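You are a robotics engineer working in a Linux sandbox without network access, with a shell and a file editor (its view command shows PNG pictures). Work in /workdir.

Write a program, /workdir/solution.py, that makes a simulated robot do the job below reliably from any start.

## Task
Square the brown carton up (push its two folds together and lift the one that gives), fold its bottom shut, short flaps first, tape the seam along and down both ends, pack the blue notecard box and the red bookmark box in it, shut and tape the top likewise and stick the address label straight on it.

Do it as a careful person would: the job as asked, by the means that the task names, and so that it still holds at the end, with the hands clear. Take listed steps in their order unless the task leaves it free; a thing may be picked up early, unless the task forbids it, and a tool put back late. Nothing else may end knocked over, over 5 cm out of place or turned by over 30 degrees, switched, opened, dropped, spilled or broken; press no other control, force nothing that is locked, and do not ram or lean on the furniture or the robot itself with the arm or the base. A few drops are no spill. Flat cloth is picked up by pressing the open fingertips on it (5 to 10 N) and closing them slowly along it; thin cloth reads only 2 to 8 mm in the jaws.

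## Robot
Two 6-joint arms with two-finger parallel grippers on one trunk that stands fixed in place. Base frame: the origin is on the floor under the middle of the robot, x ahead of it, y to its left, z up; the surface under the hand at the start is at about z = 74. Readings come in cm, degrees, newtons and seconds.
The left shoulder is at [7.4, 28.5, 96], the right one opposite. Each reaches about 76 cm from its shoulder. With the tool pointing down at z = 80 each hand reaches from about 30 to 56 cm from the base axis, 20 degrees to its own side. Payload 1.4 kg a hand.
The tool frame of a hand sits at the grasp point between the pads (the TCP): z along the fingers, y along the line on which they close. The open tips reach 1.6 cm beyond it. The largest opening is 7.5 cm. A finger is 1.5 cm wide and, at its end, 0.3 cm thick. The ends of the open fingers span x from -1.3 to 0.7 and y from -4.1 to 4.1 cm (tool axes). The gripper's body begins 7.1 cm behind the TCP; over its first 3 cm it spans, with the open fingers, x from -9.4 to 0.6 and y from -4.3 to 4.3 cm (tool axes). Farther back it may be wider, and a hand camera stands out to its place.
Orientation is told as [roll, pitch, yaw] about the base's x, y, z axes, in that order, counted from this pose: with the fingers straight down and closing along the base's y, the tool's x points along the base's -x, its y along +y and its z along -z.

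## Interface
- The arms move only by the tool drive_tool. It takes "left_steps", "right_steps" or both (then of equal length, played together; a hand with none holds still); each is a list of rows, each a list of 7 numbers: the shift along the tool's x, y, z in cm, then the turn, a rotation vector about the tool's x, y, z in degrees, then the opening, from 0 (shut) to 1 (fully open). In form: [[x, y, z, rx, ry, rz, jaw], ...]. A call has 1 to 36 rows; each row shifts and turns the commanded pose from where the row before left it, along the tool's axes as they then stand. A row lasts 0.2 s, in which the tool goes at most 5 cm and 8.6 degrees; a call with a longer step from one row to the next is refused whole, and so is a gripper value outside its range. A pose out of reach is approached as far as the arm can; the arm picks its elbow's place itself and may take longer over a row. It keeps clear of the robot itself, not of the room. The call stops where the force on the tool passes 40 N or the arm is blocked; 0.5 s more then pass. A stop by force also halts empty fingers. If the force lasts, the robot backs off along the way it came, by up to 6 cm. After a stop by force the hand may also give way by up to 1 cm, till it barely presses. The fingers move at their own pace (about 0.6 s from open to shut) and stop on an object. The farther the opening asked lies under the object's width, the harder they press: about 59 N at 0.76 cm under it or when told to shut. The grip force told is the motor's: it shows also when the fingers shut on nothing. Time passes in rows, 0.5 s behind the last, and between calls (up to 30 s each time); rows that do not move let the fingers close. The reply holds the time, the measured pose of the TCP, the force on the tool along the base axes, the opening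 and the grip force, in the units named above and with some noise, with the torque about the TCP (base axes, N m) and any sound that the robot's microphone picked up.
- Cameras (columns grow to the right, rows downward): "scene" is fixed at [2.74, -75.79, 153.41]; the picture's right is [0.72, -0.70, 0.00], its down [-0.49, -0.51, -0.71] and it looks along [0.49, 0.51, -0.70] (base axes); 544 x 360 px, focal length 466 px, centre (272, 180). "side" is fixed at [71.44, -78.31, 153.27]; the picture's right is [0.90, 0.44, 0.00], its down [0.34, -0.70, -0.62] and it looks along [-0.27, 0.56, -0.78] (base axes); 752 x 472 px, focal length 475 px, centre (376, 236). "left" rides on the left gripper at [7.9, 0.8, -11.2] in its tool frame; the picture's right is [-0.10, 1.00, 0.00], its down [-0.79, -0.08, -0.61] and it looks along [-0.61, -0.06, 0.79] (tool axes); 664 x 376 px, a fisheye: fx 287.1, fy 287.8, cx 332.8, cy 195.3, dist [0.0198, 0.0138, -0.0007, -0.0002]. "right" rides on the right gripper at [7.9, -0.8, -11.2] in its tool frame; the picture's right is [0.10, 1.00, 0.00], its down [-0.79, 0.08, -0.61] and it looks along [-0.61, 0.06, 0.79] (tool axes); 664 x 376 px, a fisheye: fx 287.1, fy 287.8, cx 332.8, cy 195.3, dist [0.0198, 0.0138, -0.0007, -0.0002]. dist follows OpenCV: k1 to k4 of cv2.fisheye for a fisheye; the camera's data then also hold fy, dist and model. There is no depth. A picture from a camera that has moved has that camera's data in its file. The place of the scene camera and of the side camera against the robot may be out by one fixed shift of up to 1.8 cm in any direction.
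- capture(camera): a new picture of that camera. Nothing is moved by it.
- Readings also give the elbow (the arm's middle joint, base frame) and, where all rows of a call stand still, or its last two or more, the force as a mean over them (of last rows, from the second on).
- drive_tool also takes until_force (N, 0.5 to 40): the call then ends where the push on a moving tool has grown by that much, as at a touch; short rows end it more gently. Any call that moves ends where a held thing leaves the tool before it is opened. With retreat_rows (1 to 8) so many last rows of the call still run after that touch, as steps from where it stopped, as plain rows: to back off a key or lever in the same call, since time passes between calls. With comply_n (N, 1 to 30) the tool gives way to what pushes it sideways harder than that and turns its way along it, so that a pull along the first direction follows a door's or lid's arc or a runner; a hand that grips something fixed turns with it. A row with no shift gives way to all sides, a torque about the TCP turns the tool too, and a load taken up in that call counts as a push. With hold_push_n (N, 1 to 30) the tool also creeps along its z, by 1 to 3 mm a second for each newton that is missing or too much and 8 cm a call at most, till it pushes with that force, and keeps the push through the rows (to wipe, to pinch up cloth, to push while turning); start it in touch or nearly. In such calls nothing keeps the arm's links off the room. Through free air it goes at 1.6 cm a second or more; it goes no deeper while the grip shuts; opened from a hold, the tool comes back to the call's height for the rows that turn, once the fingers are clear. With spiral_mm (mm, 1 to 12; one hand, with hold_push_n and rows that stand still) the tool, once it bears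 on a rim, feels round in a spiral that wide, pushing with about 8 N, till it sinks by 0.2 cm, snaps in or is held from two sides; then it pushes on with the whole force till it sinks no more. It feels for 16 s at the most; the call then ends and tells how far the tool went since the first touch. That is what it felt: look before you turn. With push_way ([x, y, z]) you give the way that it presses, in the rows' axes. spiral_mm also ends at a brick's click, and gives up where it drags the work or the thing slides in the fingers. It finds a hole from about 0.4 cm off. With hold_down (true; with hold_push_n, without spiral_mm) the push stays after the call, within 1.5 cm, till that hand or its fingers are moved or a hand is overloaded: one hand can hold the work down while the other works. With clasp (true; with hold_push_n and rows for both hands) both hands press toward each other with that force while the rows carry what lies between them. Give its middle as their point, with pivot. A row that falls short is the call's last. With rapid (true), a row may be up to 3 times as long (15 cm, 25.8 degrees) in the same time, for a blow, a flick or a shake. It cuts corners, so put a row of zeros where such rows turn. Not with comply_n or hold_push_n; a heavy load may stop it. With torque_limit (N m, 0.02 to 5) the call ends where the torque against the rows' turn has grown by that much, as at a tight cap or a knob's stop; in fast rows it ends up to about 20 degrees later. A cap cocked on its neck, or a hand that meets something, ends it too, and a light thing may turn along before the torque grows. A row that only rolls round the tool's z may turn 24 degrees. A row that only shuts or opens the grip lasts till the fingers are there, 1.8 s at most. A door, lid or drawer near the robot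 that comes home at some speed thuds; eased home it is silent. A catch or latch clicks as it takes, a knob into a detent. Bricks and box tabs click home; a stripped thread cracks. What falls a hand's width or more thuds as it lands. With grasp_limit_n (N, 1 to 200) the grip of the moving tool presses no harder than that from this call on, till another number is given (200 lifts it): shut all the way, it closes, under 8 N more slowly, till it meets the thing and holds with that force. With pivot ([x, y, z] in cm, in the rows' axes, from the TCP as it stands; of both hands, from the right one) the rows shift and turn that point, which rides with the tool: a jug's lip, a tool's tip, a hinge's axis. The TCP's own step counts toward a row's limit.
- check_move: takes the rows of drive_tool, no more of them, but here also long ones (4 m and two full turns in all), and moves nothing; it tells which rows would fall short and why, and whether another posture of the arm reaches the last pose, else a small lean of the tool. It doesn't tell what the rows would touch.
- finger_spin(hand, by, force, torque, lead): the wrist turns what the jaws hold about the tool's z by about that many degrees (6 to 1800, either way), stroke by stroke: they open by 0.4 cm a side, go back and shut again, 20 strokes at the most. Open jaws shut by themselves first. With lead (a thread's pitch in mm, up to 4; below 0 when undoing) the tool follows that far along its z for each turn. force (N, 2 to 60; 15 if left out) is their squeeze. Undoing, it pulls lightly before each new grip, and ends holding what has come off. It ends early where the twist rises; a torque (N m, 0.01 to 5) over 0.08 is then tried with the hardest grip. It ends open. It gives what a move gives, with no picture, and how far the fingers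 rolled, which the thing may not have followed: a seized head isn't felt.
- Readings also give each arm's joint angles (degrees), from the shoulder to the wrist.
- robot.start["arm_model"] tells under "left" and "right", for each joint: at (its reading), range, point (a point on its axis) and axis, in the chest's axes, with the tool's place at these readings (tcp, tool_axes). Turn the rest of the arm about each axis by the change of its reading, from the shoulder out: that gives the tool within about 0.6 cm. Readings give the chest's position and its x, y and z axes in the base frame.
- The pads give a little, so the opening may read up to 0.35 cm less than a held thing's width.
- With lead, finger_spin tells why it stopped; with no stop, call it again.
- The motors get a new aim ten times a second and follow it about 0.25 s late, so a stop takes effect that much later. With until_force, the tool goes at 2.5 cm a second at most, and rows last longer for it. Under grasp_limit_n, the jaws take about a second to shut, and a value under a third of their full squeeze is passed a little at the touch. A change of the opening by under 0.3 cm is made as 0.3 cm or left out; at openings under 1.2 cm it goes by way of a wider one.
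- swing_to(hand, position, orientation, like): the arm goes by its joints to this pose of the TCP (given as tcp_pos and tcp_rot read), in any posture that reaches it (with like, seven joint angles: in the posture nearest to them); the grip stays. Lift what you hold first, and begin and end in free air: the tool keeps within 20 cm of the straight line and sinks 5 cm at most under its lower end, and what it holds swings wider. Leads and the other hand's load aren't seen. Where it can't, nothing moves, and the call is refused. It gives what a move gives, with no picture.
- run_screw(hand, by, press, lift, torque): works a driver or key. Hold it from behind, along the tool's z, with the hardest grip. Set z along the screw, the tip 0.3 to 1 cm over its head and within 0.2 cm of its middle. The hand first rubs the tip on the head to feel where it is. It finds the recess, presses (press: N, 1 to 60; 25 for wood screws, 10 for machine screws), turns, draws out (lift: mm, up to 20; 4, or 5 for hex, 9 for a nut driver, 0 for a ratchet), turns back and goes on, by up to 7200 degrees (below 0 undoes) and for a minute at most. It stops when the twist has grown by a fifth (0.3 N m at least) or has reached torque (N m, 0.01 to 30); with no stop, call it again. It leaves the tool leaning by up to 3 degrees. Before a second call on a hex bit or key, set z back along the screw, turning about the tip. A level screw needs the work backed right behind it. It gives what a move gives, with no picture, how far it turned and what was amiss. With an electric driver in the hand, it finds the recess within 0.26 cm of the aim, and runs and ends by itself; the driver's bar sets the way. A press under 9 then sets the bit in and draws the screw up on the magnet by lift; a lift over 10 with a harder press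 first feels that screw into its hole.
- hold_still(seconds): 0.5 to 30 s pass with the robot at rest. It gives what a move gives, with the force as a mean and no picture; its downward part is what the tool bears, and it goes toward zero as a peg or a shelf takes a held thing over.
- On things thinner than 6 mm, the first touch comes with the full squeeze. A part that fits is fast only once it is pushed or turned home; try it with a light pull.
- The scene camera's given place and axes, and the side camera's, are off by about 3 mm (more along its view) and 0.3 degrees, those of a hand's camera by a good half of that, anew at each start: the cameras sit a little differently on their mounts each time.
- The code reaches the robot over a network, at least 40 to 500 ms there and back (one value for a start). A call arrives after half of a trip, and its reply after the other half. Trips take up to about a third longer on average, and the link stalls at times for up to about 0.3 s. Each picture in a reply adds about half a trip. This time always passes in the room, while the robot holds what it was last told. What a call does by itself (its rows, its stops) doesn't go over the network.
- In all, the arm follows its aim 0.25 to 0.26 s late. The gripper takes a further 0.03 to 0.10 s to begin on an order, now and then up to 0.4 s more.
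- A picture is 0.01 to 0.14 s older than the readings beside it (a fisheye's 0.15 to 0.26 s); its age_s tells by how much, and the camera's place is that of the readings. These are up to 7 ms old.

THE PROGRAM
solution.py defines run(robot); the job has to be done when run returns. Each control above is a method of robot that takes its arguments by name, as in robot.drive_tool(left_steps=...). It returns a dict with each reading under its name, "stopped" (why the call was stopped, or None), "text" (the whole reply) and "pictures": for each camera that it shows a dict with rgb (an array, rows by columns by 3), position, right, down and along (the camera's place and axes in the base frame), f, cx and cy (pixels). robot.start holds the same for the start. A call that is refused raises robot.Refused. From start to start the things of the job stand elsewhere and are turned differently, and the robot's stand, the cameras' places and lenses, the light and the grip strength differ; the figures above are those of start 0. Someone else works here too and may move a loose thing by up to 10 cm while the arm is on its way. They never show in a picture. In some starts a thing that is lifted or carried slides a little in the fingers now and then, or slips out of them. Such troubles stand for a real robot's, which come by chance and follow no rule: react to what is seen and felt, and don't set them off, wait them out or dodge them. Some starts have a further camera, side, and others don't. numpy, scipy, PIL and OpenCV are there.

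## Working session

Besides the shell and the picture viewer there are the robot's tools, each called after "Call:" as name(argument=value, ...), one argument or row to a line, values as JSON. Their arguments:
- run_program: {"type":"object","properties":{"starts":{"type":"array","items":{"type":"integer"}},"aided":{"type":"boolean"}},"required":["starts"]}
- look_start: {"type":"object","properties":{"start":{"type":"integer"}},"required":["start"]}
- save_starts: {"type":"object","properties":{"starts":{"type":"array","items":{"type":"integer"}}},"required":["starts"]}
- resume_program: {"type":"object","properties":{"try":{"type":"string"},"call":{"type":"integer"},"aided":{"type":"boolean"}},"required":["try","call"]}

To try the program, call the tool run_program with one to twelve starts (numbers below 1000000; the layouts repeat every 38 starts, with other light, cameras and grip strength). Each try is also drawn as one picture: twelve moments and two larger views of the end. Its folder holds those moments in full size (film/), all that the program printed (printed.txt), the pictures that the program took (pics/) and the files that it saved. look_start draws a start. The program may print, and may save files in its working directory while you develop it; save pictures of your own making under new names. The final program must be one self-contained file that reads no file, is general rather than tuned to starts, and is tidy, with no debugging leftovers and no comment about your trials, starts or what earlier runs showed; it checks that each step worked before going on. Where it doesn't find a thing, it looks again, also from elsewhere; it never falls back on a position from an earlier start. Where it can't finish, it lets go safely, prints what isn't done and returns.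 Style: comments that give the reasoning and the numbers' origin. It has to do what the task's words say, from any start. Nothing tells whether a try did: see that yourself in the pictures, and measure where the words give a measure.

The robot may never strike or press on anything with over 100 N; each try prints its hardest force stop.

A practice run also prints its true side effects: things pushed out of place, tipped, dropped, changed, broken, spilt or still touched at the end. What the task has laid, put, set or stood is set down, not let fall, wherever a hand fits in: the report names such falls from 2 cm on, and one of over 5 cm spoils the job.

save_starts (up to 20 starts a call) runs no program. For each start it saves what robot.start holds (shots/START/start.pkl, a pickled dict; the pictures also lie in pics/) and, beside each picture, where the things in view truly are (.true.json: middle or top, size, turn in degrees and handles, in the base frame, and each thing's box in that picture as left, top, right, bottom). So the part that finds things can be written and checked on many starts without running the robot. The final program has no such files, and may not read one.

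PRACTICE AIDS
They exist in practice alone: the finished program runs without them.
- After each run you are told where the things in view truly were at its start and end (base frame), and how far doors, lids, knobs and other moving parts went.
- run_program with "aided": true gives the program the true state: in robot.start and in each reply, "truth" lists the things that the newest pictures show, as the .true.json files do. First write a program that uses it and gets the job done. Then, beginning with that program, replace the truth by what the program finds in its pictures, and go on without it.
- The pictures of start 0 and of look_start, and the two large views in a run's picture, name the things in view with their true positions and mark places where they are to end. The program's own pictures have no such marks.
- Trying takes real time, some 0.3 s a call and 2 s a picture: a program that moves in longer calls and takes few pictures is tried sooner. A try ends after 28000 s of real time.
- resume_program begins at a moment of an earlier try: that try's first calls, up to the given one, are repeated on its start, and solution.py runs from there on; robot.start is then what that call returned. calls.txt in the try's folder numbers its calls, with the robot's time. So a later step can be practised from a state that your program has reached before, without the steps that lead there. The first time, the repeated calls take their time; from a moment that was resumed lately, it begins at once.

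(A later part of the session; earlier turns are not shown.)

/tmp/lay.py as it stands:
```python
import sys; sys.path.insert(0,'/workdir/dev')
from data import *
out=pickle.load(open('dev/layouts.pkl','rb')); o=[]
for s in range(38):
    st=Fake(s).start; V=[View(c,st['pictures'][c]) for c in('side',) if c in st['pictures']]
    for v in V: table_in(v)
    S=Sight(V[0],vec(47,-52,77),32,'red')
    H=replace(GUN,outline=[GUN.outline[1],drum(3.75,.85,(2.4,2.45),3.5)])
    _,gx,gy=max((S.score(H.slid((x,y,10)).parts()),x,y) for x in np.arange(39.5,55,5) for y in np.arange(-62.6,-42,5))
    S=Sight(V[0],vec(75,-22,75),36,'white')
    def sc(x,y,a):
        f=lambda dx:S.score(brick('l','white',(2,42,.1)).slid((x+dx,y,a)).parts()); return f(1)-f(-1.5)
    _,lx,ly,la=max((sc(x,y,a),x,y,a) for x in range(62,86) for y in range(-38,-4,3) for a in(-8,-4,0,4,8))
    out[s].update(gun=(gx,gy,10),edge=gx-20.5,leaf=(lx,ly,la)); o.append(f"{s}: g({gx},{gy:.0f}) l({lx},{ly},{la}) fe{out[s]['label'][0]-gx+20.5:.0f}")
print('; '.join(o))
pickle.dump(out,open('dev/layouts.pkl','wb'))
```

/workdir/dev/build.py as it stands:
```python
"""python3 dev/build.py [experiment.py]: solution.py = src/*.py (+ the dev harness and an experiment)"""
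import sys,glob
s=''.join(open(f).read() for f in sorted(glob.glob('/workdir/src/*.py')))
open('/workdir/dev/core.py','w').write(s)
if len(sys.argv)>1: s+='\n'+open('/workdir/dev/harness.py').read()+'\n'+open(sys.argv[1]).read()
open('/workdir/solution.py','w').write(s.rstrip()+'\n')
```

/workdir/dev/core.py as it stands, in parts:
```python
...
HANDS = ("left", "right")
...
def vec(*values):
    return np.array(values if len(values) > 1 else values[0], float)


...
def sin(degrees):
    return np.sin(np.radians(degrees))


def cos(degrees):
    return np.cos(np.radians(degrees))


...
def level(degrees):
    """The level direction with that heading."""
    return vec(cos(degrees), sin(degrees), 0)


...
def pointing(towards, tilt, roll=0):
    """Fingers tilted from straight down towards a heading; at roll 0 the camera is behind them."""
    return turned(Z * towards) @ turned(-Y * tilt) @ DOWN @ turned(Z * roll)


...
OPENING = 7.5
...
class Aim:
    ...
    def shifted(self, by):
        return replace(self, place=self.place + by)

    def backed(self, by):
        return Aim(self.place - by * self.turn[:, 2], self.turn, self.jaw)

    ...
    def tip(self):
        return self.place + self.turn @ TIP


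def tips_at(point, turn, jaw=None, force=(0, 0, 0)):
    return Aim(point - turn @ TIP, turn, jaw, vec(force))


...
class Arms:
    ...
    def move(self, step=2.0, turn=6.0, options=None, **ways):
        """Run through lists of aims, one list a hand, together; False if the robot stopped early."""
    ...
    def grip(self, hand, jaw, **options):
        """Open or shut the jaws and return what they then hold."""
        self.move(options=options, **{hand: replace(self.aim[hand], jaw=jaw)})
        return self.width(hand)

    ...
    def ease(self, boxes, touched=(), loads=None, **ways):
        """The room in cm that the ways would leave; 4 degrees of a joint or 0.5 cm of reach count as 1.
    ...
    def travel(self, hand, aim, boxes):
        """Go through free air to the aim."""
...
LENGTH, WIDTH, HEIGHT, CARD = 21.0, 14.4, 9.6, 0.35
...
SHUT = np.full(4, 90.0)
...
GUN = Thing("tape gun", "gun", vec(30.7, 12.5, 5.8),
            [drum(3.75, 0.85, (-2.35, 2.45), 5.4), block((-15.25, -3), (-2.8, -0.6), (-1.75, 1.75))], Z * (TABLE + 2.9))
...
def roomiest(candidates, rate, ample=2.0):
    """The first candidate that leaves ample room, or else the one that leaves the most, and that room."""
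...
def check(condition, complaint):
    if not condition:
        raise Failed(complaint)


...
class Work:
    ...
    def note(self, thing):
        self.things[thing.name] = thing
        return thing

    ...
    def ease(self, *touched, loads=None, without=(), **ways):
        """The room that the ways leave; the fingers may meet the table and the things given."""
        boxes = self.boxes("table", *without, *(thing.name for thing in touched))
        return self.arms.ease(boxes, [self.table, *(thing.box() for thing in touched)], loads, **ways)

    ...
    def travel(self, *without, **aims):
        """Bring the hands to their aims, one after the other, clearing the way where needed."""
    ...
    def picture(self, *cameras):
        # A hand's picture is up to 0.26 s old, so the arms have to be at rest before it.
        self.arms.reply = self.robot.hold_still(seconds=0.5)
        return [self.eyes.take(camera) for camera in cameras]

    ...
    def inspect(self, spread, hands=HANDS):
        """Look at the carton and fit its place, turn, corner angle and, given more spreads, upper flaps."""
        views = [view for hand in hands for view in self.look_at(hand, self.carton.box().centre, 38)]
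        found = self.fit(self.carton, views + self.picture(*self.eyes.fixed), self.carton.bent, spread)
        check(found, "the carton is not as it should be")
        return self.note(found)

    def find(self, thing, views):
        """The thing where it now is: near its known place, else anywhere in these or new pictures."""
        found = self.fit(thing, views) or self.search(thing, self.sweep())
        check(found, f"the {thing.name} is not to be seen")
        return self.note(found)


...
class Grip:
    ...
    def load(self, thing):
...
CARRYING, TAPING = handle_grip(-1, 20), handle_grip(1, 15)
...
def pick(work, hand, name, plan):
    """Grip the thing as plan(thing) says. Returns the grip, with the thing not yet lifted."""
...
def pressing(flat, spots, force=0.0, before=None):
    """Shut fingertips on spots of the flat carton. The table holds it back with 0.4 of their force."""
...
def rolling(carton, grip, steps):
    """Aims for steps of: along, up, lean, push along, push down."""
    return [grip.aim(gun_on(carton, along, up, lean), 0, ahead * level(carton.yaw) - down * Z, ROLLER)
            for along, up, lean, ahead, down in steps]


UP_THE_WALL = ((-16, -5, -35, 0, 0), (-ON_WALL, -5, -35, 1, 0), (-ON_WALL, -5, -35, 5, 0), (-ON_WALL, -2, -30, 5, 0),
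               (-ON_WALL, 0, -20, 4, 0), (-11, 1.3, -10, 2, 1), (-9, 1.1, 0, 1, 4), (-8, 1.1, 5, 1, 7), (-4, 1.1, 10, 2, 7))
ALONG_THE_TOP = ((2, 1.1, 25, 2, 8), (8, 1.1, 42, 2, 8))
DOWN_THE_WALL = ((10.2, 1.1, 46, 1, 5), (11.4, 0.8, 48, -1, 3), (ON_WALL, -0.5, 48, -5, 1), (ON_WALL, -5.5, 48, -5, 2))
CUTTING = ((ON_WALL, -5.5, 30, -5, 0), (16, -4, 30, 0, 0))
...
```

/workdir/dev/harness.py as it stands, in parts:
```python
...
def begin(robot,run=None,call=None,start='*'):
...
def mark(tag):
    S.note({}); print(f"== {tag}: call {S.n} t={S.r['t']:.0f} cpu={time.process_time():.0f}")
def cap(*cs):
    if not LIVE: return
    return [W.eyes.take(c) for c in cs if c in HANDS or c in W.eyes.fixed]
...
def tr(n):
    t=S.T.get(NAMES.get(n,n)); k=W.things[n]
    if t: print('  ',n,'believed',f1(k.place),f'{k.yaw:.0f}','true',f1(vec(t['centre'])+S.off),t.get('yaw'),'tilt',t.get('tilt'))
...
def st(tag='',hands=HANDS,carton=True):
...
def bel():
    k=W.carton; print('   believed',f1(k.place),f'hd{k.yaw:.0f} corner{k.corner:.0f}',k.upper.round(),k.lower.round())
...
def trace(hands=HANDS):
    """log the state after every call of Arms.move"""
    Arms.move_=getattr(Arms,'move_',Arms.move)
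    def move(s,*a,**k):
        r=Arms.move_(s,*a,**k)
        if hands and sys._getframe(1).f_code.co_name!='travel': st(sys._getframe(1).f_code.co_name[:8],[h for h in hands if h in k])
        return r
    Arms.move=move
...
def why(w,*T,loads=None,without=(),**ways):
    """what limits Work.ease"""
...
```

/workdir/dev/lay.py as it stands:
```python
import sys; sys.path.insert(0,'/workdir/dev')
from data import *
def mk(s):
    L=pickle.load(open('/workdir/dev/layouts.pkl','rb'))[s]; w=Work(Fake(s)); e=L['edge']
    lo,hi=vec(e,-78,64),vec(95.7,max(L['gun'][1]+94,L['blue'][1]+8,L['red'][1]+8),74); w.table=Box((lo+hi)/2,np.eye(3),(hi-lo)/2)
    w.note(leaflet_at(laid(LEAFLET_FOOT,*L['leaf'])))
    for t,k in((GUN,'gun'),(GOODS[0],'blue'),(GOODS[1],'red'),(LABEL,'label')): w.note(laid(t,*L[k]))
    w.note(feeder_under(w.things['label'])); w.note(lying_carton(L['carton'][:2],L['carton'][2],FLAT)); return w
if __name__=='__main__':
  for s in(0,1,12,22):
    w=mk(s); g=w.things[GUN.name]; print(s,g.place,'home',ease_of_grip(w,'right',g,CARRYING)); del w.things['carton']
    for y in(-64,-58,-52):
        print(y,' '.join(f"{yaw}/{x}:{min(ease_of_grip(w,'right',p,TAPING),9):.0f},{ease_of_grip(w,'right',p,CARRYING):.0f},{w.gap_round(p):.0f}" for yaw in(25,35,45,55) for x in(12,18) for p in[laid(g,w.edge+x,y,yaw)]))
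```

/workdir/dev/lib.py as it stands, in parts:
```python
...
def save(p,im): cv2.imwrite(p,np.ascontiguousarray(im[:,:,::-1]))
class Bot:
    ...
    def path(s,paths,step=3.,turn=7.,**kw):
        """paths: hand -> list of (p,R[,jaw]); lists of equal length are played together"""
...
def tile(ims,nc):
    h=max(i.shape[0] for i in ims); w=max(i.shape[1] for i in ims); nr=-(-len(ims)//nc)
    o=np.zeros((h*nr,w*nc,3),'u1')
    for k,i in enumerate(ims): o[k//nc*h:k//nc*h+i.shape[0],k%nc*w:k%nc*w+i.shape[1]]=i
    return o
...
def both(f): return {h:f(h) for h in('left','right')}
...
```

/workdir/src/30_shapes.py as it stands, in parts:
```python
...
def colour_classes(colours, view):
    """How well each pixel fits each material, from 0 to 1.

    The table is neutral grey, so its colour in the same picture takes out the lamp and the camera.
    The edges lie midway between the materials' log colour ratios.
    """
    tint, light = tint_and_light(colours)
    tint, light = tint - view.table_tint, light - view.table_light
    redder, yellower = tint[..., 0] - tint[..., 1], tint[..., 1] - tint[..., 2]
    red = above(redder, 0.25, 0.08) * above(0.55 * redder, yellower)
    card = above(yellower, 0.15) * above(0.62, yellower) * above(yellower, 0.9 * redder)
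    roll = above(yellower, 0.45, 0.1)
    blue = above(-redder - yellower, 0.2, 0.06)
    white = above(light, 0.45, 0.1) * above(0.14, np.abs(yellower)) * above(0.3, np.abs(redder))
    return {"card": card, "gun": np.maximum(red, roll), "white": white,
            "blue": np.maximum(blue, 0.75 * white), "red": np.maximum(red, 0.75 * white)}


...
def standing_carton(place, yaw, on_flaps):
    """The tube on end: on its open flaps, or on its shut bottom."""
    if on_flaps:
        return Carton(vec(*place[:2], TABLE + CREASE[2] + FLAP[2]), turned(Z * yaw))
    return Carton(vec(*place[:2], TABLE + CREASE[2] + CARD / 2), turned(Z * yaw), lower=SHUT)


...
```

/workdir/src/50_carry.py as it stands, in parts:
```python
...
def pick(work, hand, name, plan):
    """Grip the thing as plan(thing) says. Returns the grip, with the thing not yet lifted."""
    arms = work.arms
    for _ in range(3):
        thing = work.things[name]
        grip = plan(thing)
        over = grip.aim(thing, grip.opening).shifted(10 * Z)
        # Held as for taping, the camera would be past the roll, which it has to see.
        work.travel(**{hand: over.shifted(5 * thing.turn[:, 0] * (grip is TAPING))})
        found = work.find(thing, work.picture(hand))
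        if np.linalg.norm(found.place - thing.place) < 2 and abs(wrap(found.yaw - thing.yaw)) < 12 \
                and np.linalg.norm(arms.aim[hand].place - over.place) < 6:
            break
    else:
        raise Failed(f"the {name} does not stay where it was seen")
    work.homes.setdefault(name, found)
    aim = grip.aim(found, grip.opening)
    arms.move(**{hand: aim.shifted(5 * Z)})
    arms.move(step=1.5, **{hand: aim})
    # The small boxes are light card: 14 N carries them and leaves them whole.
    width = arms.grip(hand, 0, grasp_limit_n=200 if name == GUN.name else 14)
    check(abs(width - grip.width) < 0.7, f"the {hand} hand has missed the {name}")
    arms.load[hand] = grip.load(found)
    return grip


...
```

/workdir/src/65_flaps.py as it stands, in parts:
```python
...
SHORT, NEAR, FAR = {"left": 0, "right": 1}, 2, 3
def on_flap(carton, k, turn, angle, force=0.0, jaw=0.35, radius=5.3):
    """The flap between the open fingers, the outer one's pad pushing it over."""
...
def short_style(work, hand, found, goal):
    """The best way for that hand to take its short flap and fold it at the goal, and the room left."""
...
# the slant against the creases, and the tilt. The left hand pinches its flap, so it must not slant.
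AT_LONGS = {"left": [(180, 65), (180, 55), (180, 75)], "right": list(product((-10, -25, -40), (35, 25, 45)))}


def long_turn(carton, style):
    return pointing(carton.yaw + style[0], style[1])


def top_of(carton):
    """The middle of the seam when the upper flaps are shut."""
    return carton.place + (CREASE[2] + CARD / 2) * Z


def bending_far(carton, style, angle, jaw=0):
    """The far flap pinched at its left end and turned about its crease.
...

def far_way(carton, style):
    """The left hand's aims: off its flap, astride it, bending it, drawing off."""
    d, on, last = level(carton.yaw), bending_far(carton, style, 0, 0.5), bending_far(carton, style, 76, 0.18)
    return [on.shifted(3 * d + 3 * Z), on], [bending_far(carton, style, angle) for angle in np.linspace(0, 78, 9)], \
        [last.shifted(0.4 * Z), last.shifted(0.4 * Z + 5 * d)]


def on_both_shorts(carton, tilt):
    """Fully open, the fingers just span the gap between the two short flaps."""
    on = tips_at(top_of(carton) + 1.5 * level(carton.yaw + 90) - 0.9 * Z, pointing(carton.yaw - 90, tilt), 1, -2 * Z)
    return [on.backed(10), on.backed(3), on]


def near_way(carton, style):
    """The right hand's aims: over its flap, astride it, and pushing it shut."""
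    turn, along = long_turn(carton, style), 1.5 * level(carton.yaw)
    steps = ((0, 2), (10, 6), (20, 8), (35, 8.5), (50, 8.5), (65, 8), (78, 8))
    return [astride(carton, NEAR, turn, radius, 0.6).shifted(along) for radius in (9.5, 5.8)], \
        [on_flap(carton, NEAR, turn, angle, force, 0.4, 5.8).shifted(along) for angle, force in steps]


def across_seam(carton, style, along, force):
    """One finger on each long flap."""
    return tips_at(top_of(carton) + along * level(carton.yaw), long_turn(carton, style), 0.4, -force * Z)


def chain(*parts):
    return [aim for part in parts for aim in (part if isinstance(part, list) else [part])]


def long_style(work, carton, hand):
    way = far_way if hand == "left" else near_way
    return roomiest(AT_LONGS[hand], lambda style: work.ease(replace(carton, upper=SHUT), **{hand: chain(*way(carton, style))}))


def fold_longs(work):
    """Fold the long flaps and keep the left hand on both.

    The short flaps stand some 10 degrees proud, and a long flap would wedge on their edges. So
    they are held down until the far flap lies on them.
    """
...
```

```bash
cd /workdir; ./lg | cut -c1-200
```

```text
> (180, 65) (-25, 35)
> lb18~carton@8:3.2 lb9-trunk@8:3.8 lb18~carton@0:3.2 lb9-trunk@0:3.8
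#181 fold_lon c[41.9 -13.8 86.1] hd118 dz0.00 th90 sh87 B:85,79,1,-8 T:0,0,0,1 L e[0.0 0.2 -0.1] F[-0.0 -0.1 -0.0] w3.8
#182 grip c[41.9 -13.8 86.1] hd118 dz0.00 th90 sh87 B:83,79,1,-0 T:0,0,0,1 L e[0.0 -0.0 0.0] F[0.1 0.1 -0.0] w0.2
#183 fold_lon c[41.8 -13.8 86.1] hd118 dz0.00 th90 sh87 B:96,96,1,-1 T:0,0,0,1 R e[-0.6 -0.0 -0.2] F[0.9 0.2 -2.4] w7.5
#184 fold_lon c[41.8 -13.8 86.1] hd118 dz0.00 th90 sh87 B:96,96,1,-0 T:0,0,0,1 L e[0.1 0.0 0.1] F[-0.3 0.1 -9.2] w0.2 R e[-0.6 -0.0 -0.1] F[0.9 0.2 -2.4] w7.5
#185 fold_lon c[41.9 -13.8 86.1] hd118 dz0.00 th90 sh87 B:96,96,1,9 T:0,0,0,1 L e[0.1 -0.0 0.1] F[-0.3 0.1 -9.2] w0.2 R e[-0.6 -0.0 -0.1] F[0.9 0.2 -2.4] w7.5
#186 fold_lon c[41.9 -13.8 86.1] hd118 dz0.00 th90 sh87 B:96,96,1,19 T:0,0,0,1 L e[0.1 -0.0 0.1] F[-0.4 0.3 -9.0] w0.2 R e[-0.6 -0.0 -0.2] F[0.8 0.2 -2.2] w7.5
#187 fold_lon c[41.9 -13.8 86.1] hd118 dz0.00 th90 sh87 B:96,96,1,29 T:0,0,-0,1 L e[0.2 0.0 0.2] F[-0.2 0.0 -9.3] w0.2 R e[-0.5 -0.0 -0.2] F[0.8 0.1 -2.1] w7.5
#188 fold_lon c[41.9 -13.8 86.1] hd118 dz0.00 th90 sh87 B:96,96,1,39 T:0,0,-0,1 L e[0.2 0.0 0.2] F[-0.5 0.3 -9.0] w0.2 R e[-0.5 0.0 -0.2] F[0.7 0.1 -2.1] w7.5
#189 fold_lon c[41.9 -13.8 86.1] hd118 dz0.00 th90 sh87 B:96,96,1,48 T:0,0,-0,1 L e[0.3 0.1 0.1] F[-1.1 0.6 -8.6] w0.2 R e[-0.5 -0.0 -0.2] F[0.7 0.1 -2.1] w7.5
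#190 fold_lon c[41.9 -13.8 86.1] hd118 dz0.00 th90 sh87 B:89,92,1,49 T:0,0,-0,1 R e[-0.2 0.3 0.0] F[0.2 -0.7 0.4] w4.5
#191 fold_lon c[42.0 -13.8 86.1] hd119 dz0.00 th90 sh88 B:86,89,-4,58 T:0,0,-0,1 L e[0.2 -0.1 0.2] F[-1.4 1.0 -8.4] w0.2
#192 fold_lon c[42.0 -13.8 86.2] hd119 dz-0.00 th90 sh88 B:87,89,-16,66 T:0,0,0,1 L e[0.2 -0.1 0.5] F[-0.4 0.4 -9.2] w0.3
#193 fold_lon c[41.9 -14.1 86.5] hd118 dz-0.00 th88 sh88 B:88,89,-34,72 T:0,0,-3,1 L e[0.0 -0.3 1.0] F[0.4 0.2 -9.9] w0.3
#194 fold_lon c[41.9 -14.1 86.5] hd118 dz-0.00 th88 sh88 B:88,89,-34,72 T:0,0,-3,1 R e[-0.0 0.3 -0.0] F[0.0 -0.6 0.5] w4.5
#195 fold_lon c[41.5 -14.3 86.5] hd118 dz-0.00 th88 sh88 B:88,89,-35,72 T:0,0,1,1 L e[-0.3 -0.6 1.0] F[0.2 -0.9 -10.1] w0.3 R e[1.1 0.8 0.3] F[0.1 -0.8 0.6] w3.0
#196 fold_lon c[40.0 -15.7 86.4] hd114 dz0.00 th87 sh87 B:88,89,-35,72 T:0,0,10,1 L e[-1.4 -2.1 1.0] F[-0.7 -1.4 -10.1] w0.3 R e[3.7 1.5 1.0] F[-0.0 -0.6 0.4] w3.0
#197 fold_lon c[39.4 -16.2 86.2] hd113 dz-0.00 th87 sh87 B:88,89,-35,72 T:0,0,14,1 L e[-1.9 -2.6 0.9] F[-1.3 -1.5 -9.8] w0.3 R e[4.6 1.6 1.0] F[0.1 -0.5 0.1] w3.0
#198 fold_lon c[39.4 -16.2 86.2] hd113 dz-0.00 th87 sh87 B:88,89,-35,72 T:0,0,14,1 L e[-1.9 -2.6 0.9] F[-0.7 -1.3 -9.9] w0.3 R e[4.2 1.1 0.1] F[0.0 -0.4 0.2] w3.0
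#199 fold_lon c[39.4 -16.2 86.2] hd113 dz-0.00 th87 sh87 B:88,89,-35,72 T:0,0,14,1 L e[-1.8 -2.6 0.9] F[0.4 -0.6 -9.8] w0.3 R e[3.1 0.6 -0.7] F[0.0 -0.4 -0.1] w3.0
#200 fold_lon c[39.6 -16.1 86.2] hd113 dz0.00 th88 sh87 B:88,89,-36,73 T:0,0,13,1 L e[-1.4 -2.2 0.8] F[0.1 1.0 -9.4] w0.3 R e[2.2 0.2 -0.6] F[-0.3 0.1 -2.6] w3.0
#201 fold_lon c[39.7 -16.0 86.0] hd114 dz-0.00 th89 sh87 B:88,89,-38,73 T:0,0,15,1 L e[-1.3 -2.0 0.6] F[1.3 1.6 -9.3] w0.3 R e[2.0 0.1 0.4] F[-0.7 0.8 -7.1] w3.0
#202 fold_lon c[39.7 -16.0 86.0] hd114 dz-0.00 th89 sh87 B:88,89,-39,74 T:0,0,15,2 R e[1.9 -0.2 1.6] F[-0.8 2.6 -12.4] w3.0
#203 fold_lon c[39.6 -15.9 86.1] hd116 dz0.00 th90 sh88 B:89,89,-20,79 T:0,0,9,3 L e[-0.6 -0.9 -0.4] F[0.1 2.0 0.6] w1.4
#204 fold_lon c[38.3 -15.0 86.1] hd113 dz0.00 th90 sh90 B:90,90,-19,88 T:0,0,5,0 L e[0.0 -0.3 -0.3] F[-2.6 2.1 1.2] w1.4
#205 fold_lon c[38.3 -15.0 86.1] hd113 dz0.00 th90 sh90 B:90,90,-19,90 T:0,0,6,-0 R e[0.6 0.8 0.1] F[-0.8 -1.5 -10.5] w3.0
   believed [41.8 -13.7 86.2] hd118 corner93 [90. 90. 90. 90.] [0. 0. 0. 0.]
#206  c[38.3 -15.0 86.1] hd113 dz0.00 th90 sh90 B:90,90,-19,90 T:0,0,6,-0 L e[-0.0 -0.3 -0.3] F[-2.5 2.0 1.2] w1.4 R e[0.6 0.8 0.1] F[-0.8 -1.5 -10.5] w3.0
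== longs: call 206 t=392 cpu=1
#207 run c[38.2 -15.1 86.1] hd113 dz0.00 th90 sh90 B:86,87,-19,50 T:0,0,4,0 R e[-0.1 0.5 0.0] F[0.0 -1.2 0.5] w3.0
#207  c[38.2 -15.1 86.1] hd113 dz0.00 th90 sh90 B:86,87,-19,50 T:0,0,4,0 L e[-0.0 -0.3 -0.3] F[-2.4 2.0 1.2] w1.4 R e[-0.1 0.5 0.0] F[0.0 -1.2 0.5] w3.0
```

```bash
cd /workdir; ls runs/064_start18/film; ./vw 64 scene 1 38 -10 92 28 700; cp v/a.png v/b.png
```

```text
00_348s.png
01_348s.png
02_367s.png
03_367s.png
04_367s.png
05_389s.png
06_389s.png
07_392s.png
08_392s.png
09_392s.png
10_395s.png
11_395s.png
```

View /workdir/runs/064_start18/film.png

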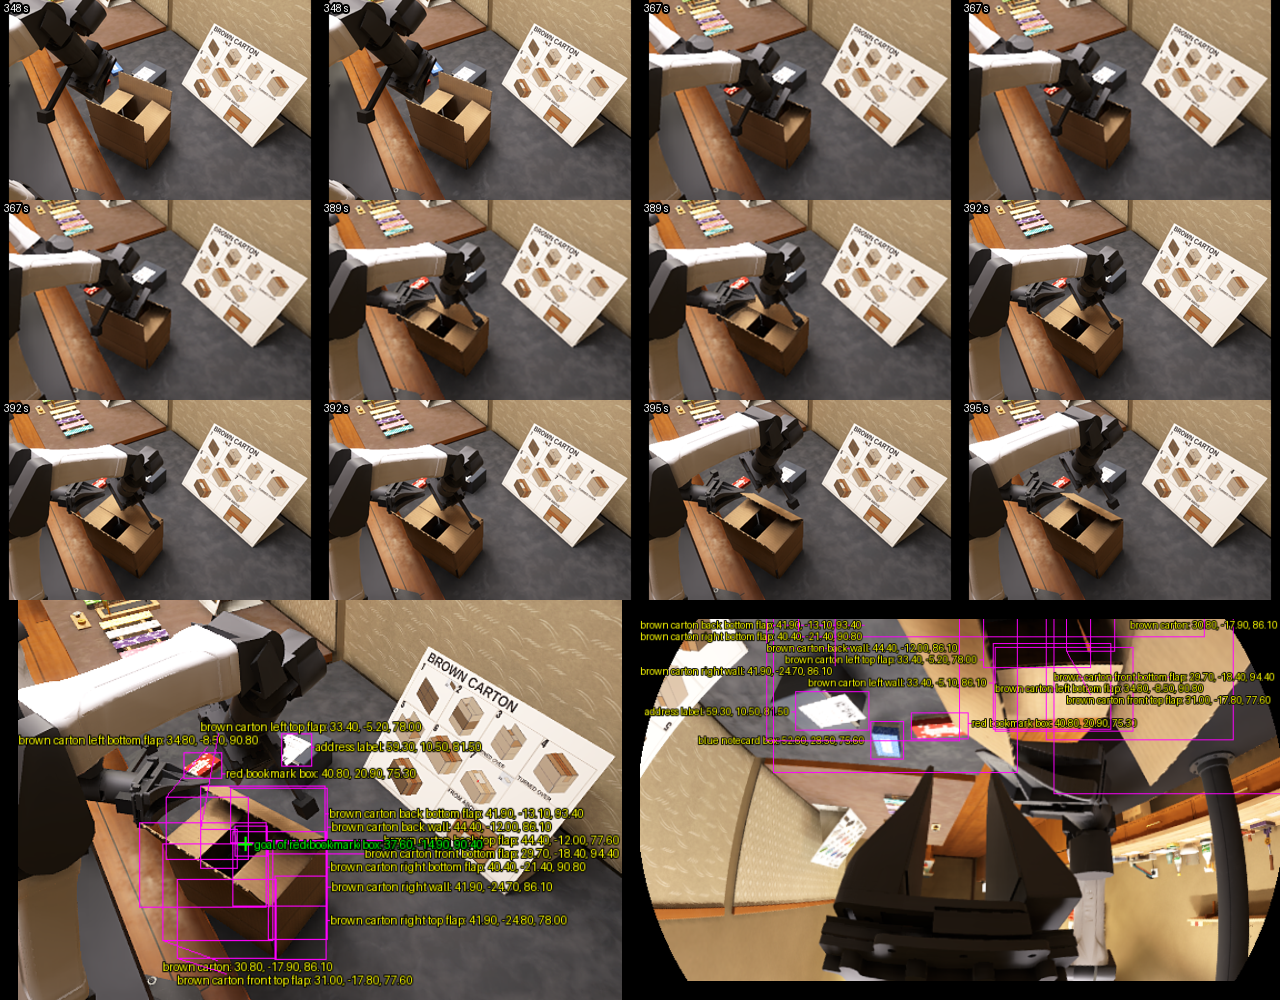

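```bash
cd /workdir; python3 - <<'E'
s=open('src/65_flaps.py').read()
i=s.index('def far_way')
s=s[:i]+'''def far_way(carton, style):
    """The left hand's aims: off its flap and astride it, bending it, drawing off."""
    d, on, last = level(carton.yaw), bending_far(carton, style, 0, 0.5), bending_far(carton, style, HALF_SHUT, 0.3)
    bending = [bending_far(carton, style, angle) for angle in np.linspace(0, HALF_SHUT, 7)]
    return [on.shifted(3 * d + 3 * Z), on], bending, [last, last.shifted(5 * d)]


def on_both_shorts(carton):
    """Fully open, the fingers just span the gap between the two short flaps."""
    on = tips_at(top_of(carton) + 1.5 * level(carton.yaw + 90) - 0.9 * Z, pointing(carton.yaw - 90, 25), 1, -2 * Z)
    return [on.backed(10), on.backed(3), on]


def on_both_longs(carton, style, along, angle, force):
    """One finger on each long flap, so that their sideways pushes cancel."""
    gap = (WIDTH - 2 * 5.4 * sin(angle) + CARD * cos(angle)) / abs(cos(style[0]))
    point = top_of(carton) + along * level(carton.yaw) + 5.4 * cos(angle) * Z
    return tips_at(point, long_turn(carton, style), min(1, gap / OPENING), -force * Z)


def shutting(carton, style, along):
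    return [on_both_longs(carton, style, along, angle, 14) for angle in (HALF_SHUT, 60, 70, 80, 90)]


def near_way(carton, style):
    """The right hand's aims: over its flap and outside it, pushing it half shut, shutting both."""
    turn, along = long_turn(carton, style), 2 * level(carton.yaw)
    steps = ((-20, 0, 10), (-20, 0, 6.5), (0, 2, 6), (10, 6, 6), (20, 8, 6), (35, 8.5, 5.7), (HALF_SHUT, 8.5, 5.4))
    way = [on_flap(carton, NEAR, turn, angle, force, 1, radius) for angle, force, radius in steps]
    way = [aim.shifted(along) for aim in way]
    return way[:2], way[2:], shutting(carton, style, 2 - 3 * sin(style[0]))


def chain(*parts):
    return [aim for part in parts for aim in (part if isinstance(part, list) else [part])]


def long_style(work, carton, hand):
    way = far_way if hand == "left" else near_way
    return roomiest(AT_LONGS[hand], lambda style: work.ease(replace(carton, upper=SHUT), **{hand: chain(*way(carton, style))}))


def fold_longs(work):
    """Fold the long flaps down once; they then stay about half shut.

    The short flaps stand some 10 degrees proud, and a long flap would wedge on their edges. So
    they are held down until the far flap lies on them.
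    """
    arms, carton = work.arms, work.carton
    left, right = (long_style(work, carton, hand)[0] for hand in HANDS)
    (taking, bending, leaving), (over, pushing, pressing) = far_way(carton, left), near_way(carton, right)
    holding = on_both_shorts(carton)
    work.travel(left=taking[0], right=holding[0])
    arms.move(step=1.5, left=taking[1])
    check(0.05 < arms.grip("left", 0) < 1, "the fingers have missed a flap")
    arms.move(step=1.5, right=holding)
    arms.move(step=1, turn=3, left=bending)
    arms.move(right=[holding[0], *over])
    # The left hand takes up the right one's push, or the carton would slide and tip.
    for aim in pushing:
        arms.move(step=1, right=aim, left=replace(bending[-1], force=bending[-1].force - aim.force * (1, 1, 0)))
    arms.move(step=1, right=replace(pressing[0], force=-10 * Z), left=replace(bending[-1], force=np.zeros(3)))
    for aim in leaving: arms.move(step=1, left=aim)
    for aim in pressing: arms.move(step=1, right=aim)
    arms.move(step=1, right=[on_both_longs(carton, right, 2, angle, 0) for angle in (90, 60, 40)] + [over[0].shifted(3 * Z)])
    work.note(replace(carton, upper=vec(86, 86, 45, 45)))
'''
s=s.replace('''def long_turn''','''HALF_SHUT = 50


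def long_turn''').replace('''(35, 25, 45)))}


HALF''','''(35, 25, 45)))}
HALF''')
open('src/65_flaps.py','w').write(s)
E
cat > x/e.py <<'E'
def run(robot):
    w=begin(robot,60,178); trace(); c=w.carton
    sl,sr=[long_style(w,c,h)[0] for h in HANDS]; print('>',sl,sr)
    a,b=far_way(c,sl),near_way(c,sr)
    print('>',why(w,replace(c,upper=SHUT),left=a[1],right=on_both_shorts(c)[-1]),why(w,replace(c,upper=SHUT),left=a[1][-1],right=b[1]+b[2]))
    fold_longs(w); cap('scene'); w.inspect((1,1,4,2,2,2,6,6)); bel(); st(); mark('longs')
    g=pick(w,'right',GUN.name,lambda t:TAPING); tr(GUN.name); mark('gun')
    c=w.carton; s=(180,50)
    w.travel(left=on_both_longs(c,s,4,35,0).shifted(5*Z))
    w.arms.move(step=1,left=on_both_longs(c,s,4,35,0))
    for a in shutting(c,s,4): w.arms.move(step=1,left=a)
    mark('held')
E
python3 dev/build.py x/e.py; python3 dev/mock.py 18
```

```text
18 ok 35c 279r 5p 1s look=1.3/0s > (180, 65) (-25, 35) > twin@6:4.2 lb22~carton@6:6.8 twin@9:4.4 rJ4=68@0:5.0
```

Call:
resume_program(
  try="060_start18",
  call=178,
  aided=true,
)

```text
start 18: the program crashed; ended at 708 s after 164 calls; force stops 0; side effects: none; picture: runs/065_start18/film.png
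truly, at the start (base frame, cm): brown carton middle [45.7, -18.2, 74.2], turned 1.0 degrees; blue notecard box middle [44.0, 5.3, 75.6], turned -154.0 degrees; brown carton inside top [45.8, -22.4, 81.6], turned 1.0 degrees; red bookmark box middle [40.8, 20.9, 75.3], turned 110.0 degrees; address label middle [59.3, 10.5, 81.5], turned -69.0 degrees; brown carton left wall middle [42.4, -18.3, 74.8], turned to 2.0 degrees (shut 90.0, open 0.0); brown carton left top flap middle [42.3, -10.2, 74.8], turned to 0.0 degrees (shut 90.0, open 0.0); brown carton left bottom flap middle [42.6, -26.4, 74.8], turned to 0.0 degrees (shut 90.0, open 0.0); brown carton front top flap middle [45.5, -9.7, 74.2], turned to 0.0 degrees (shut 90.0, open 0.0); brown carton front bottom flap middle [45.9, -26.7, 74.2], turned to 0.0 degrees (shut 90.0, open 0.0); label feeder middle [62.5, 11.8, 77.7], turned -69.0 degrees; brown carton back top flap middle [60.0, -9.4, 75.1], turned to 0.0 degrees (shut 90.0, open 0.0); brown carton back wall middle [60.2, -17.9, 75.1], turned to 178.0 degrees (shut 90.0, open 0.0); brown carton back bottom flap middle [60.3, -26.4, 75.1], turned to 0.0 degrees (shut 90.0, open 0.0); brown carton right top flap middle [63.3, -9.8, 74.4], turned to -0.0 degrees (shut 90.0, open 0.0); red tape gun middle [49.5, -47.6, 76.9], turned 10.0 degrees
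truly, at the end (base frame, cm): brown carton middle [33.4, -16.4, 86.1], turned -64.0 degrees; blue notecard box middle [52.6, 28.5, 75.6], turned -180.0 degrees; brown carton inside top [40.1, -13.2, 90.4], turned -64.0 degrees; red bookmark box middle [40.8, 20.9, 75.3], turned 110.0 degrees; address label middle [59.3, 10.5, 81.5], turned -69.0 degrees; brown carton front bottom flap middle [35.9, -15.2, 93.4], turned to 48.7 degrees (shut 90.0, open 0.0); brown carton front top flap middle [33.5, -16.4, 77.6], turned to 1.0 degrees (shut 90.0, open 0.0); brown carton right bottom flap middle [43.2, -19.6, 90.8], turned to 87.1 degrees (shut 90.0, open 0.0); brown carton right wall middle [44.8, -22.9, 86.1], turned to 89.2 degrees (shut 90.0, open 0.0); brown carton right top flap middle [44.8, -23.0, 78.0], turned to 0.0 degrees (shut 90.0, open 0.0); red tape gun middle [43.3, -57.7, 76.9], turned 30.0 degrees; brown carton left bottom flap middle [37.1, -7.0, 90.7], turned to 87.3 degrees (shut 90.0, open 0.0); brown carton back bottom flap middle [44.5, -11.3, 93.5], turned to 46.2 degrees (shut 90.0, open 0.0); brown carton left wall middle [35.6, -3.7, 86.1], turned to 89.2 degrees (shut 90.0, open 0.0)
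truly, parts that move: brown carton left wall turns from 90 (shut) to 0 (open) degrees: 2 at the start, 2 to 91.8 on the way, 89.2 at the end; brown carton left top flap turns from 90 (shut) to 0 (open) degrees: 0 at the start, 0 to 0.3 on the way, 0.3 at the end; brown carton left bottom flap turns from 90 (shut) to 0 (open) degrees: 0 at the start, 0 to 96.3 on the way, 87.3 at the end; brown carton front top flap turns from 90 (shut) to 0 (open) degrees: 0 at the start, -0.1 to 2 on the way, 1 at the end; brown carton front bottom flap turns from 90 (shut) to 0 (open) degrees: 0 at the start, 0 to 90.3 on the way, 48.7 at the end; brown carton back top flap turns from 90 (shut) to 0 (open) degrees: 0 at the start, -0.3 to 1.3 on the way, 0.7 at the end; brown carton back wall turns from 90 (shut) to 0 (open) degrees: 178 at the start, 88.2 to 178 on the way, 90.8 at the end; brown carton back bottom flap turns from 90 (shut) to 0 (open) degrees: 0 at the start, -7.9 to 87.9 on the way, 46.2 at the end
Traceback (most recent call last):
  File "solution.py", line 1901, in run
    g=pick(w,'right',GUN.name,lambda t:TAPING); tr(GUN.name); mark('gun')
  File "solution.py", line 1211, in pick
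    raise Failed(f"the {name} does not stay where it was seen")
<run_path>.Failed: the tape gun does not stay where it was seen
```

```bash
cd /workdir; ./lg | cut -c1-200
```

```text
> (180, 65) (-25, 35)
> twin@6:4.2 lb22~carton@6:6.8 twin@9:4.4 rJ4=68@0:5.0
#181 fold_lon c[41.9 -13.8 86.1] hd118 dz0.00 th90 sh87 B:85,79,1,-8 T:0,0,0,1 L e[0.0 0.1 -0.1] F[-0.0 -0.1 0.0] w3.8
#182 grip c[41.8 -13.8 86.1] hd118 dz0.00 th90 sh87 B:83,79,1,-0 T:0,0,0,1 L e[-0.0 -0.0 -0.0] F[0.0 0.2 0.1] w0.2
#183 fold_lon c[41.8 -13.8 86.1] hd118 dz0.00 th90 sh87 B:96,96,1,-1 T:0,0,0,1 R e[-0.6 -0.1 -0.2] F[0.9 0.2 -2.4] w7.5
#184 fold_lon c[41.8 -13.8 86.1] hd118 dz0.00 th90 sh87 B:96,96,1,50 T:0,0,-0,1 L e[0.1 -0.0 0.1] F[-0.8 0.6 -8.8] w0.2
#185 fold_lon c[41.8 -13.8 86.1] hd118 dz0.00 th90 sh87 B:95,96,1,50 T:0,0,-0,1 R e[0.1 0.2 0.2] F[-0.1 0.0 -0.7] w7.5
#186 fold_lon c[41.8 -13.8 86.1] hd118 dz0.00 th90 sh88 B:86,89,6,51 T:0,0,0,1 L e[-0.0 -0.1 0.0] F[-2.5 -0.3 -8.7] w0.2 R e[0.2 0.0 0.0] F[1.6 0.9 -0.1] w7.5
#187 fold_lon c[41.9 -13.9 86.2] hd118 dz-0.00 th90 sh88 B:86,88,16,51 T:0,0,0,1 L e[-0.0 -0.1 0.0] F[-5.8 -2.3 -8.8] w0.2 R e[0.4 0.0 -0.1] F[4.8 2.8 -0.5] w7.5
#188 fold_lon c[42.0 -13.9 86.2] hd119 dz-0.00 th90 sh88 B:87,88,25,51 T:0,0,0,1 L e[0.0 -0.1 0.0] F[-7.9 -2.7 -8.3] w0.2 R e[0.5 -0.2 -0.2] F[6.0 4.0 -1.9] w7.5
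#189 fold_lon c[42.0 -13.9 86.1] hd119 dz0.00 th90 sh88 B:88,88,43,51 T:0,0,0,1 L e[-0.0 -0.1 0.0] F[-7.3 -2.4 -8.4] w0.2 R e[0.7 -0.0 -0.2] F[5.3 3.3 -3.6] w7.5
#190 fold_lon c[42.0 -13.9 86.1] hd119 dz0.00 th90 sh88 B:88,88,60,51 T:0,0,1,1 L e[-0.0 -0.1 0.0] F[-6.0 -1.7 -8.4] w0.2 R e[0.9 0.0 -0.3] F[3.8 2.2 -4.4] w7.5
#191 fold_lon c[41.7 -13.9 86.1] hd118 dz0.00 th90 sh89 B:89,88,66,50 T:0,0,1,-0 L e[-0.0 0.1 0.0] F[1.1 -1.1 -0.9] w0.2 R e[1.9 -1.8 -0.8] F[-2.7 2.9 -7.3] w7.0
#192 fold_lon c[41.7 -13.9 86.1] hd118 dz0.00 th90 sh89 B:89,88,66,50 T:0,0,1,-0 L e[-0.0 0.1 0.0] F[1.1 -1.1 -0.9] w2.3
#193 fold_lon c[41.7 -13.9 86.1] hd118 dz0.00 th90 sh89 B:89,88,66,50 T:0,0,1,-0 L e[0.0 -0.1 -0.4] F[-4.0 3.1 3.0] w2.3
#194 fold_lon c[41.5 -13.8 86.1] hd118 dz0.00 th90 sh89 B:89,88,66,50 T:0,0,1,-0 R e[1.8 -1.7 -0.9] F[-2.5 2.6 -11.1] w7.0
#195 fold_lon c[41.1 -13.8 86.1] hd116 dz0.00 th90 sh91 B:88,89,74,59 T:0,0,1,-0 R e[1.7 -1.5 -0.7] F[-2.2 2.4 -11.6] w5.7
#196 fold_lon c[41.0 -13.8 86.1] hd115 dz0.00 th90 sh91 B:89,89,80,70 T:0,0,2,-0 R e[1.6 -1.3 -0.5] F[-2.0 2.3 -12.0] w4.8
#197 fold_lon c[40.9 -13.8 86.1] hd115 dz0.00 th90 sh92 B:90,90,90,87 T:0,0,2,-0 R e[1.4 -1.4 -0.8] F[-2.1 2.0 -11.2] w4.2
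#198 fold_lon c[41.0 -13.8 86.1] hd115 dz0.00 th90 sh92 B:90,90,90,88 T:0,0,2,0 R e[1.6 -1.3 0.1] F[-1.3 3.2 -14.8] w3.9
#199 fold_lon c[40.7 -13.5 86.1] hd116 dz0.00 th90 sh89 B:87,87,49,46 T:0,0,1,1 R e[0.1 0.3 -0.4] F[0.2 -1.7 2.7] w7.5
   believed [40.6 -13.3 86.2] hd116 corner92 [86. 85. 46. 46.] [0. 0. 0. 0.]
#209  c[40.7 -13.5 86.1] hd116 dz0.00 th90 sh89 B:87,87,49,46 T:0,0,1,1 L e[0.1 -0.1 -0.0] F[-0.3 0.1 0.2] w2.3 R e[0.0 0.3 -0.1] F[-0.5 -0.5 0.7] w7.5
== longs: call 209 t=405 cpu=2
```

```bash
cd /workdir; ls runs/065_start18/views | head -12; cat > dev/vv.py <<'E'
"""vv RUN name...: saved views with hidden mask"""
import sys,pickle,glob,cv2,numpy as np; sys.path.insert(0,'/workdir/dev')
from lib import tile,save
d=glob.glob(f'/workdir/runs/{int(sys.argv[1]):03d}_*')[0]; o=[]
for n in sys.argv[2:]:
    v=pickle.load(open(sorted(glob.glob(f'{d}/views/*{n}*'))[0],'rb')); im=cv2.imdecode(v['rgb'],1); h=np.unpackbits(v['hidden'])[:im.shape[0]*im.shape[1]].reshape(im.shape[:2])
    im=im.copy(); cv2.drawContours(im,cv2.findContours(h,cv2.RETR_LIST,cv2.CHAIN_APPROX_SIMPLE)[0],-1,(0,255,0),1); o.append(cv2.resize(im,(640,360)))
save('/workdir/v/a.png',tile(o,min(2,len(o))))
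E
python3 dev/vv.py 65 $(ls runs/065_start18/views | sed -n 5p)
```

```text
0200_scene.pkl
0203_left.pkl
0206_right.pkl
0208_scene.pkl
0209_side.pkl
0213_right.pkl
0217_left.pkl
0220_left.pkl
0223_left.pkl
0226_left.pkl
0229_left.pkl
0233_left.pkl
```

View /workdir/v/a.png

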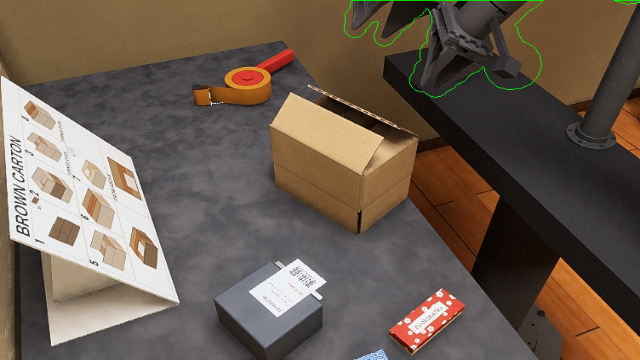

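```bash
cd /workdir; python3 dev/vv.py 65 0213_right
```

```text
(no output)
```

View /workdir/v/a.png

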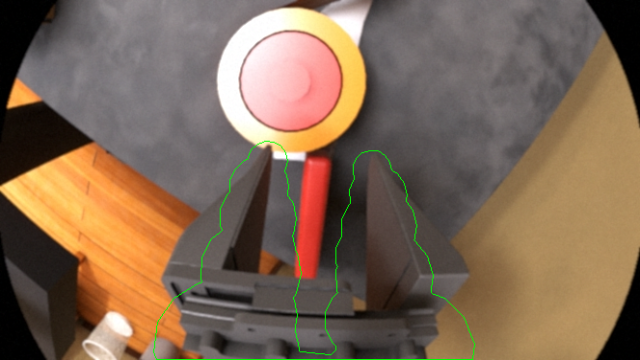

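```bash
cd /workdir; python3 - <<'E'
s=open('src/30_shapes.py').read()
s=s.replace('''    return {"card": card, "gun": np.maximum(red, roll), "white": white,
''','''    # Glare turns any material white, and the small boxes have white in their print.
    return {"card": np.maximum(card, 0.5 * white), "gun": np.max([red, roll, 0.65 * white], axis=0), "white": white,
''')
open('src/30_shapes.py','w').write(s)
s=open('src/50_carry.py').read()
s=s.replace("found = work.find(thing, work.picture(hand))","found = work.find(thing, work.picture(hand, *work.eyes.fixed))")
open('src/50_carry.py','w').write(s)
s=open('src/65_flaps.py').read()
s=s.replace("2 - 3 * sin(style[0])","2 + 3 * sin(style[0])")
open('src/65_flaps.py','w').write(s)
E
cat > /tmp/m1.py <<'E'
import sys; sys.path.insert(0,'/workdir/dev')
from lay import *
w=mk(18); 
for n in list(w.things):
    if n!='leaflet': del w.things[n]
L={'right':TAPING.load(GUN)}
def hold(c,along,across,towards,tilt,roll): return tips_at(top_of(c)+c.turn@vec(along,across,0),pointing(towards,tilt,roll),0)
H=list(product((-6,-2,2,5,8),(-5.3,),(-60,-75,-90,-105,-120),(45,60,72),(-80,-45,0,45)))
for on in(True,False):
  for p in ((42,-14,120),(42,-14,128),(42,-14,136),(42,-22,128),(46,-18,128),(38,-14,128),(38,-22,128)):
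    c=standing_carton(p[:2],p[2],on); K=replace(c,upper=SHUT)
    way=rolling(c,TAPING,ALONG_THE_TOP[-1:]+DOWN_THE_WALL+CUTTING)
    r=sorted(((round(w.ease(K,loads=L,left=hold(c,*h),right=way),1),h) for h in H),reverse=True)[:3]
    full=rolling(c,TAPING,UP_THE_WALL+ALONG_THE_TOP+DOWN_THE_WALL+CUTTING)
    print(on,p,'gun',round(w.ease(K,loads=L,right=full),1),[(float(a),h[0],*h[2:]) for a,h in r],'longs',[round(long_style(w,c,h)[1],1) for h in HANDS],'shorts',[round(short_style(w,h,c,c)[1],1) for h in HANDS])
E
head -30 dev/data.py; python3 dev/build.py x/e.py; python3 /tmp/m1.py | sed 's/np.float64//g'
```

```text
"""calibrated survey views of saved runs"""
import sys,pickle,glob,os,json; sys.path.insert(0,'/workdir/dev')
from core import *
import lib
np.set_printoptions(precision=2,suppress=True,linewidth=170)
class Fake:
    def __init__(s,start): s.start=pickle.load(open(f'/workdir/shots/{start%38}/start.pkl','rb'))
def survey(d):
    start=int(d.split('start')[-1]); f=d+'/cal.pkl'
    r=Fake(start); a=Arms(r); e=Eyes(r,a)
    if os.path.exists(f): T,V,a.mount,e.seat=pickle.load(open(f,'rb'))
    else: T,V,e.told=pickle.load(open(d+'/views.pkl','rb'))
    W=[]
    for v in V: w=View.__new__(View); w.__dict__.update(v); W.append(w)
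    if not os.path.exists(f):
        e.seat=dict(e.told); calibrate(e,W); pickle.dump((T,[w.__dict__ for w in W],a.mount,e.seat),open(f,'wb'))
    for w in W: table_in(w)
    return T,W,e

def overlay(sights,thing,k=1):
    o=[]
    for s in sights:
        im=np.clip(s.colours,0,255).astype('u1'); vt=np.stack([np.clip(-s.votes,0,1)*160,np.clip(s.votes,0,1)*200,(s.votes==0)*120],-1).astype('u1')
        cs,_=cv2.findContours(s.cover(thing.parts()),cv2.RETR_LIST,cv2.CHAIN_APPROX_NONE)
        cv2.drawContours(im,cs,-1,(0,255,255),1); cv2.drawContours(vt,cs,-1,(255,255,255),1)
        o+=[cv2.resize(x,(int(220*k),)*2) for x in(im,vt)]
    return o
True (42, -14, 120) gun 6.0 [(2.4, 8, -105, 72, -80), (2.4, 5, -105, 72, 0), (2.3, 8, -90, 72, -80)] longs [(7.3), (2.3)] shorts [(2.2), (4.4)]
True (42, -14, 128) gun 5.1 [(4.3, 2, -105, 72, -80), (4.0, 2, -105, 72, 0), (3.9, 2, -90, 72, -45)] longs [(7.3), (3.0)] shorts [(4.4), (4.4)]
True (42, -14, 136) gun 3.4 [(5.5, -2, -90, 60, -45), (5.3, -2, -105, 72, 0), (5.2, -2, -90, 72, -45)] longs [(7.3), (1.2)] shorts [(3.1), (4.4)]
True (42, -22, 128) gun 2.0 [(4.0, 2, -105, 72, 0), (4.0, -2, -90, 72, -45), (3.9, 2, -90, 72, -45)] longs [(7.3), (0.8)] shorts [(-5.3), (4.4)]
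True (46, -18, 128) gun 1.7 [(4.0, 2, -105, 72, 0), (3.9, 2, -90, 72, -45), (3.9, -2, -90, 72, -45)] longs [(7.3), (1.2)] shorts [(0.9), (4.1)]
True (38, -14, 128) gun 4.7 [(4.8, 2, -105, 72, -80), (4.5, 2, -105, 72, -45), (4.5, -2, -105, 72, -80)] longs [(7.0), (3.2)] shorts [(4.4), (4.4)]
True (38, -22, 128) gun 3.3 [(5.2, -2, -105, 72, 0), (4.8, 2, -105, 72, -80), (4.5, 2, -105, 72, -45)] longs [(7.3), (0.8)] shorts [(2.5), (4.4)]
False (42, -14, 120) gun 2.8 [(2.8, 2, -90, 72, -45), (2.6, 2, -90, 60, -45), (2.6, 2, -105, 72, 0)] longs [(4.8), (3.8)] shorts [(2.3), (4.4)]
False (42, -14, 128) gun 1.7 [(1.7, 8, -75, 72, -45), (1.7, 8, -75, 60, -45), (1.7, 8, -90, 72, 0)] longs [(4.2), (2.0)] shorts [(4.4), (4.4)]
False (42, -14, 136) gun 1.1 [(1.1, 8, -60, 72, -45), (1.1, 8, -60, 60, -45), (1.1, 8, -75, 72, 0)] longs [(3.1), (2.6)] shorts [(3.2), (4.4)]
False (42, -22, 128) gun 1.7 [(1.7, 8, -75, 72, -45), (1.7, 8, -75, 60, -45), (1.7, 8, -90, 72, 0)] longs [(4.5), (3.3)] shorts [(3.3), (4.4)]
False (46, -18, 128) gun 4.7 [(4.0, 2, -105, 72, 0), (3.9, 2, -90, 72, -45), (3.8, 2, -90, 60, -45)] longs [(5.9), (2.6)] shorts [(4.4), (4.4)]
False (38, -14, 128) gun 0.3 [(0.3, 8, -75, 72, 0), (0.3, 8, -75, 72, -45), (0.3, 8, -75, 72, -80)] longs [(2.5), (2.5)] shorts [(4.4), (4.4)]
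False (38, -22, 128) gun 0.3 [(0.3, 8, -75, 72, 0), (0.3, 8, -75, 72, -45), (0.3, 8, -75, 72, -80)] longs [(2.5), (3.5)] shorts [(3.4), (4.4)]
```

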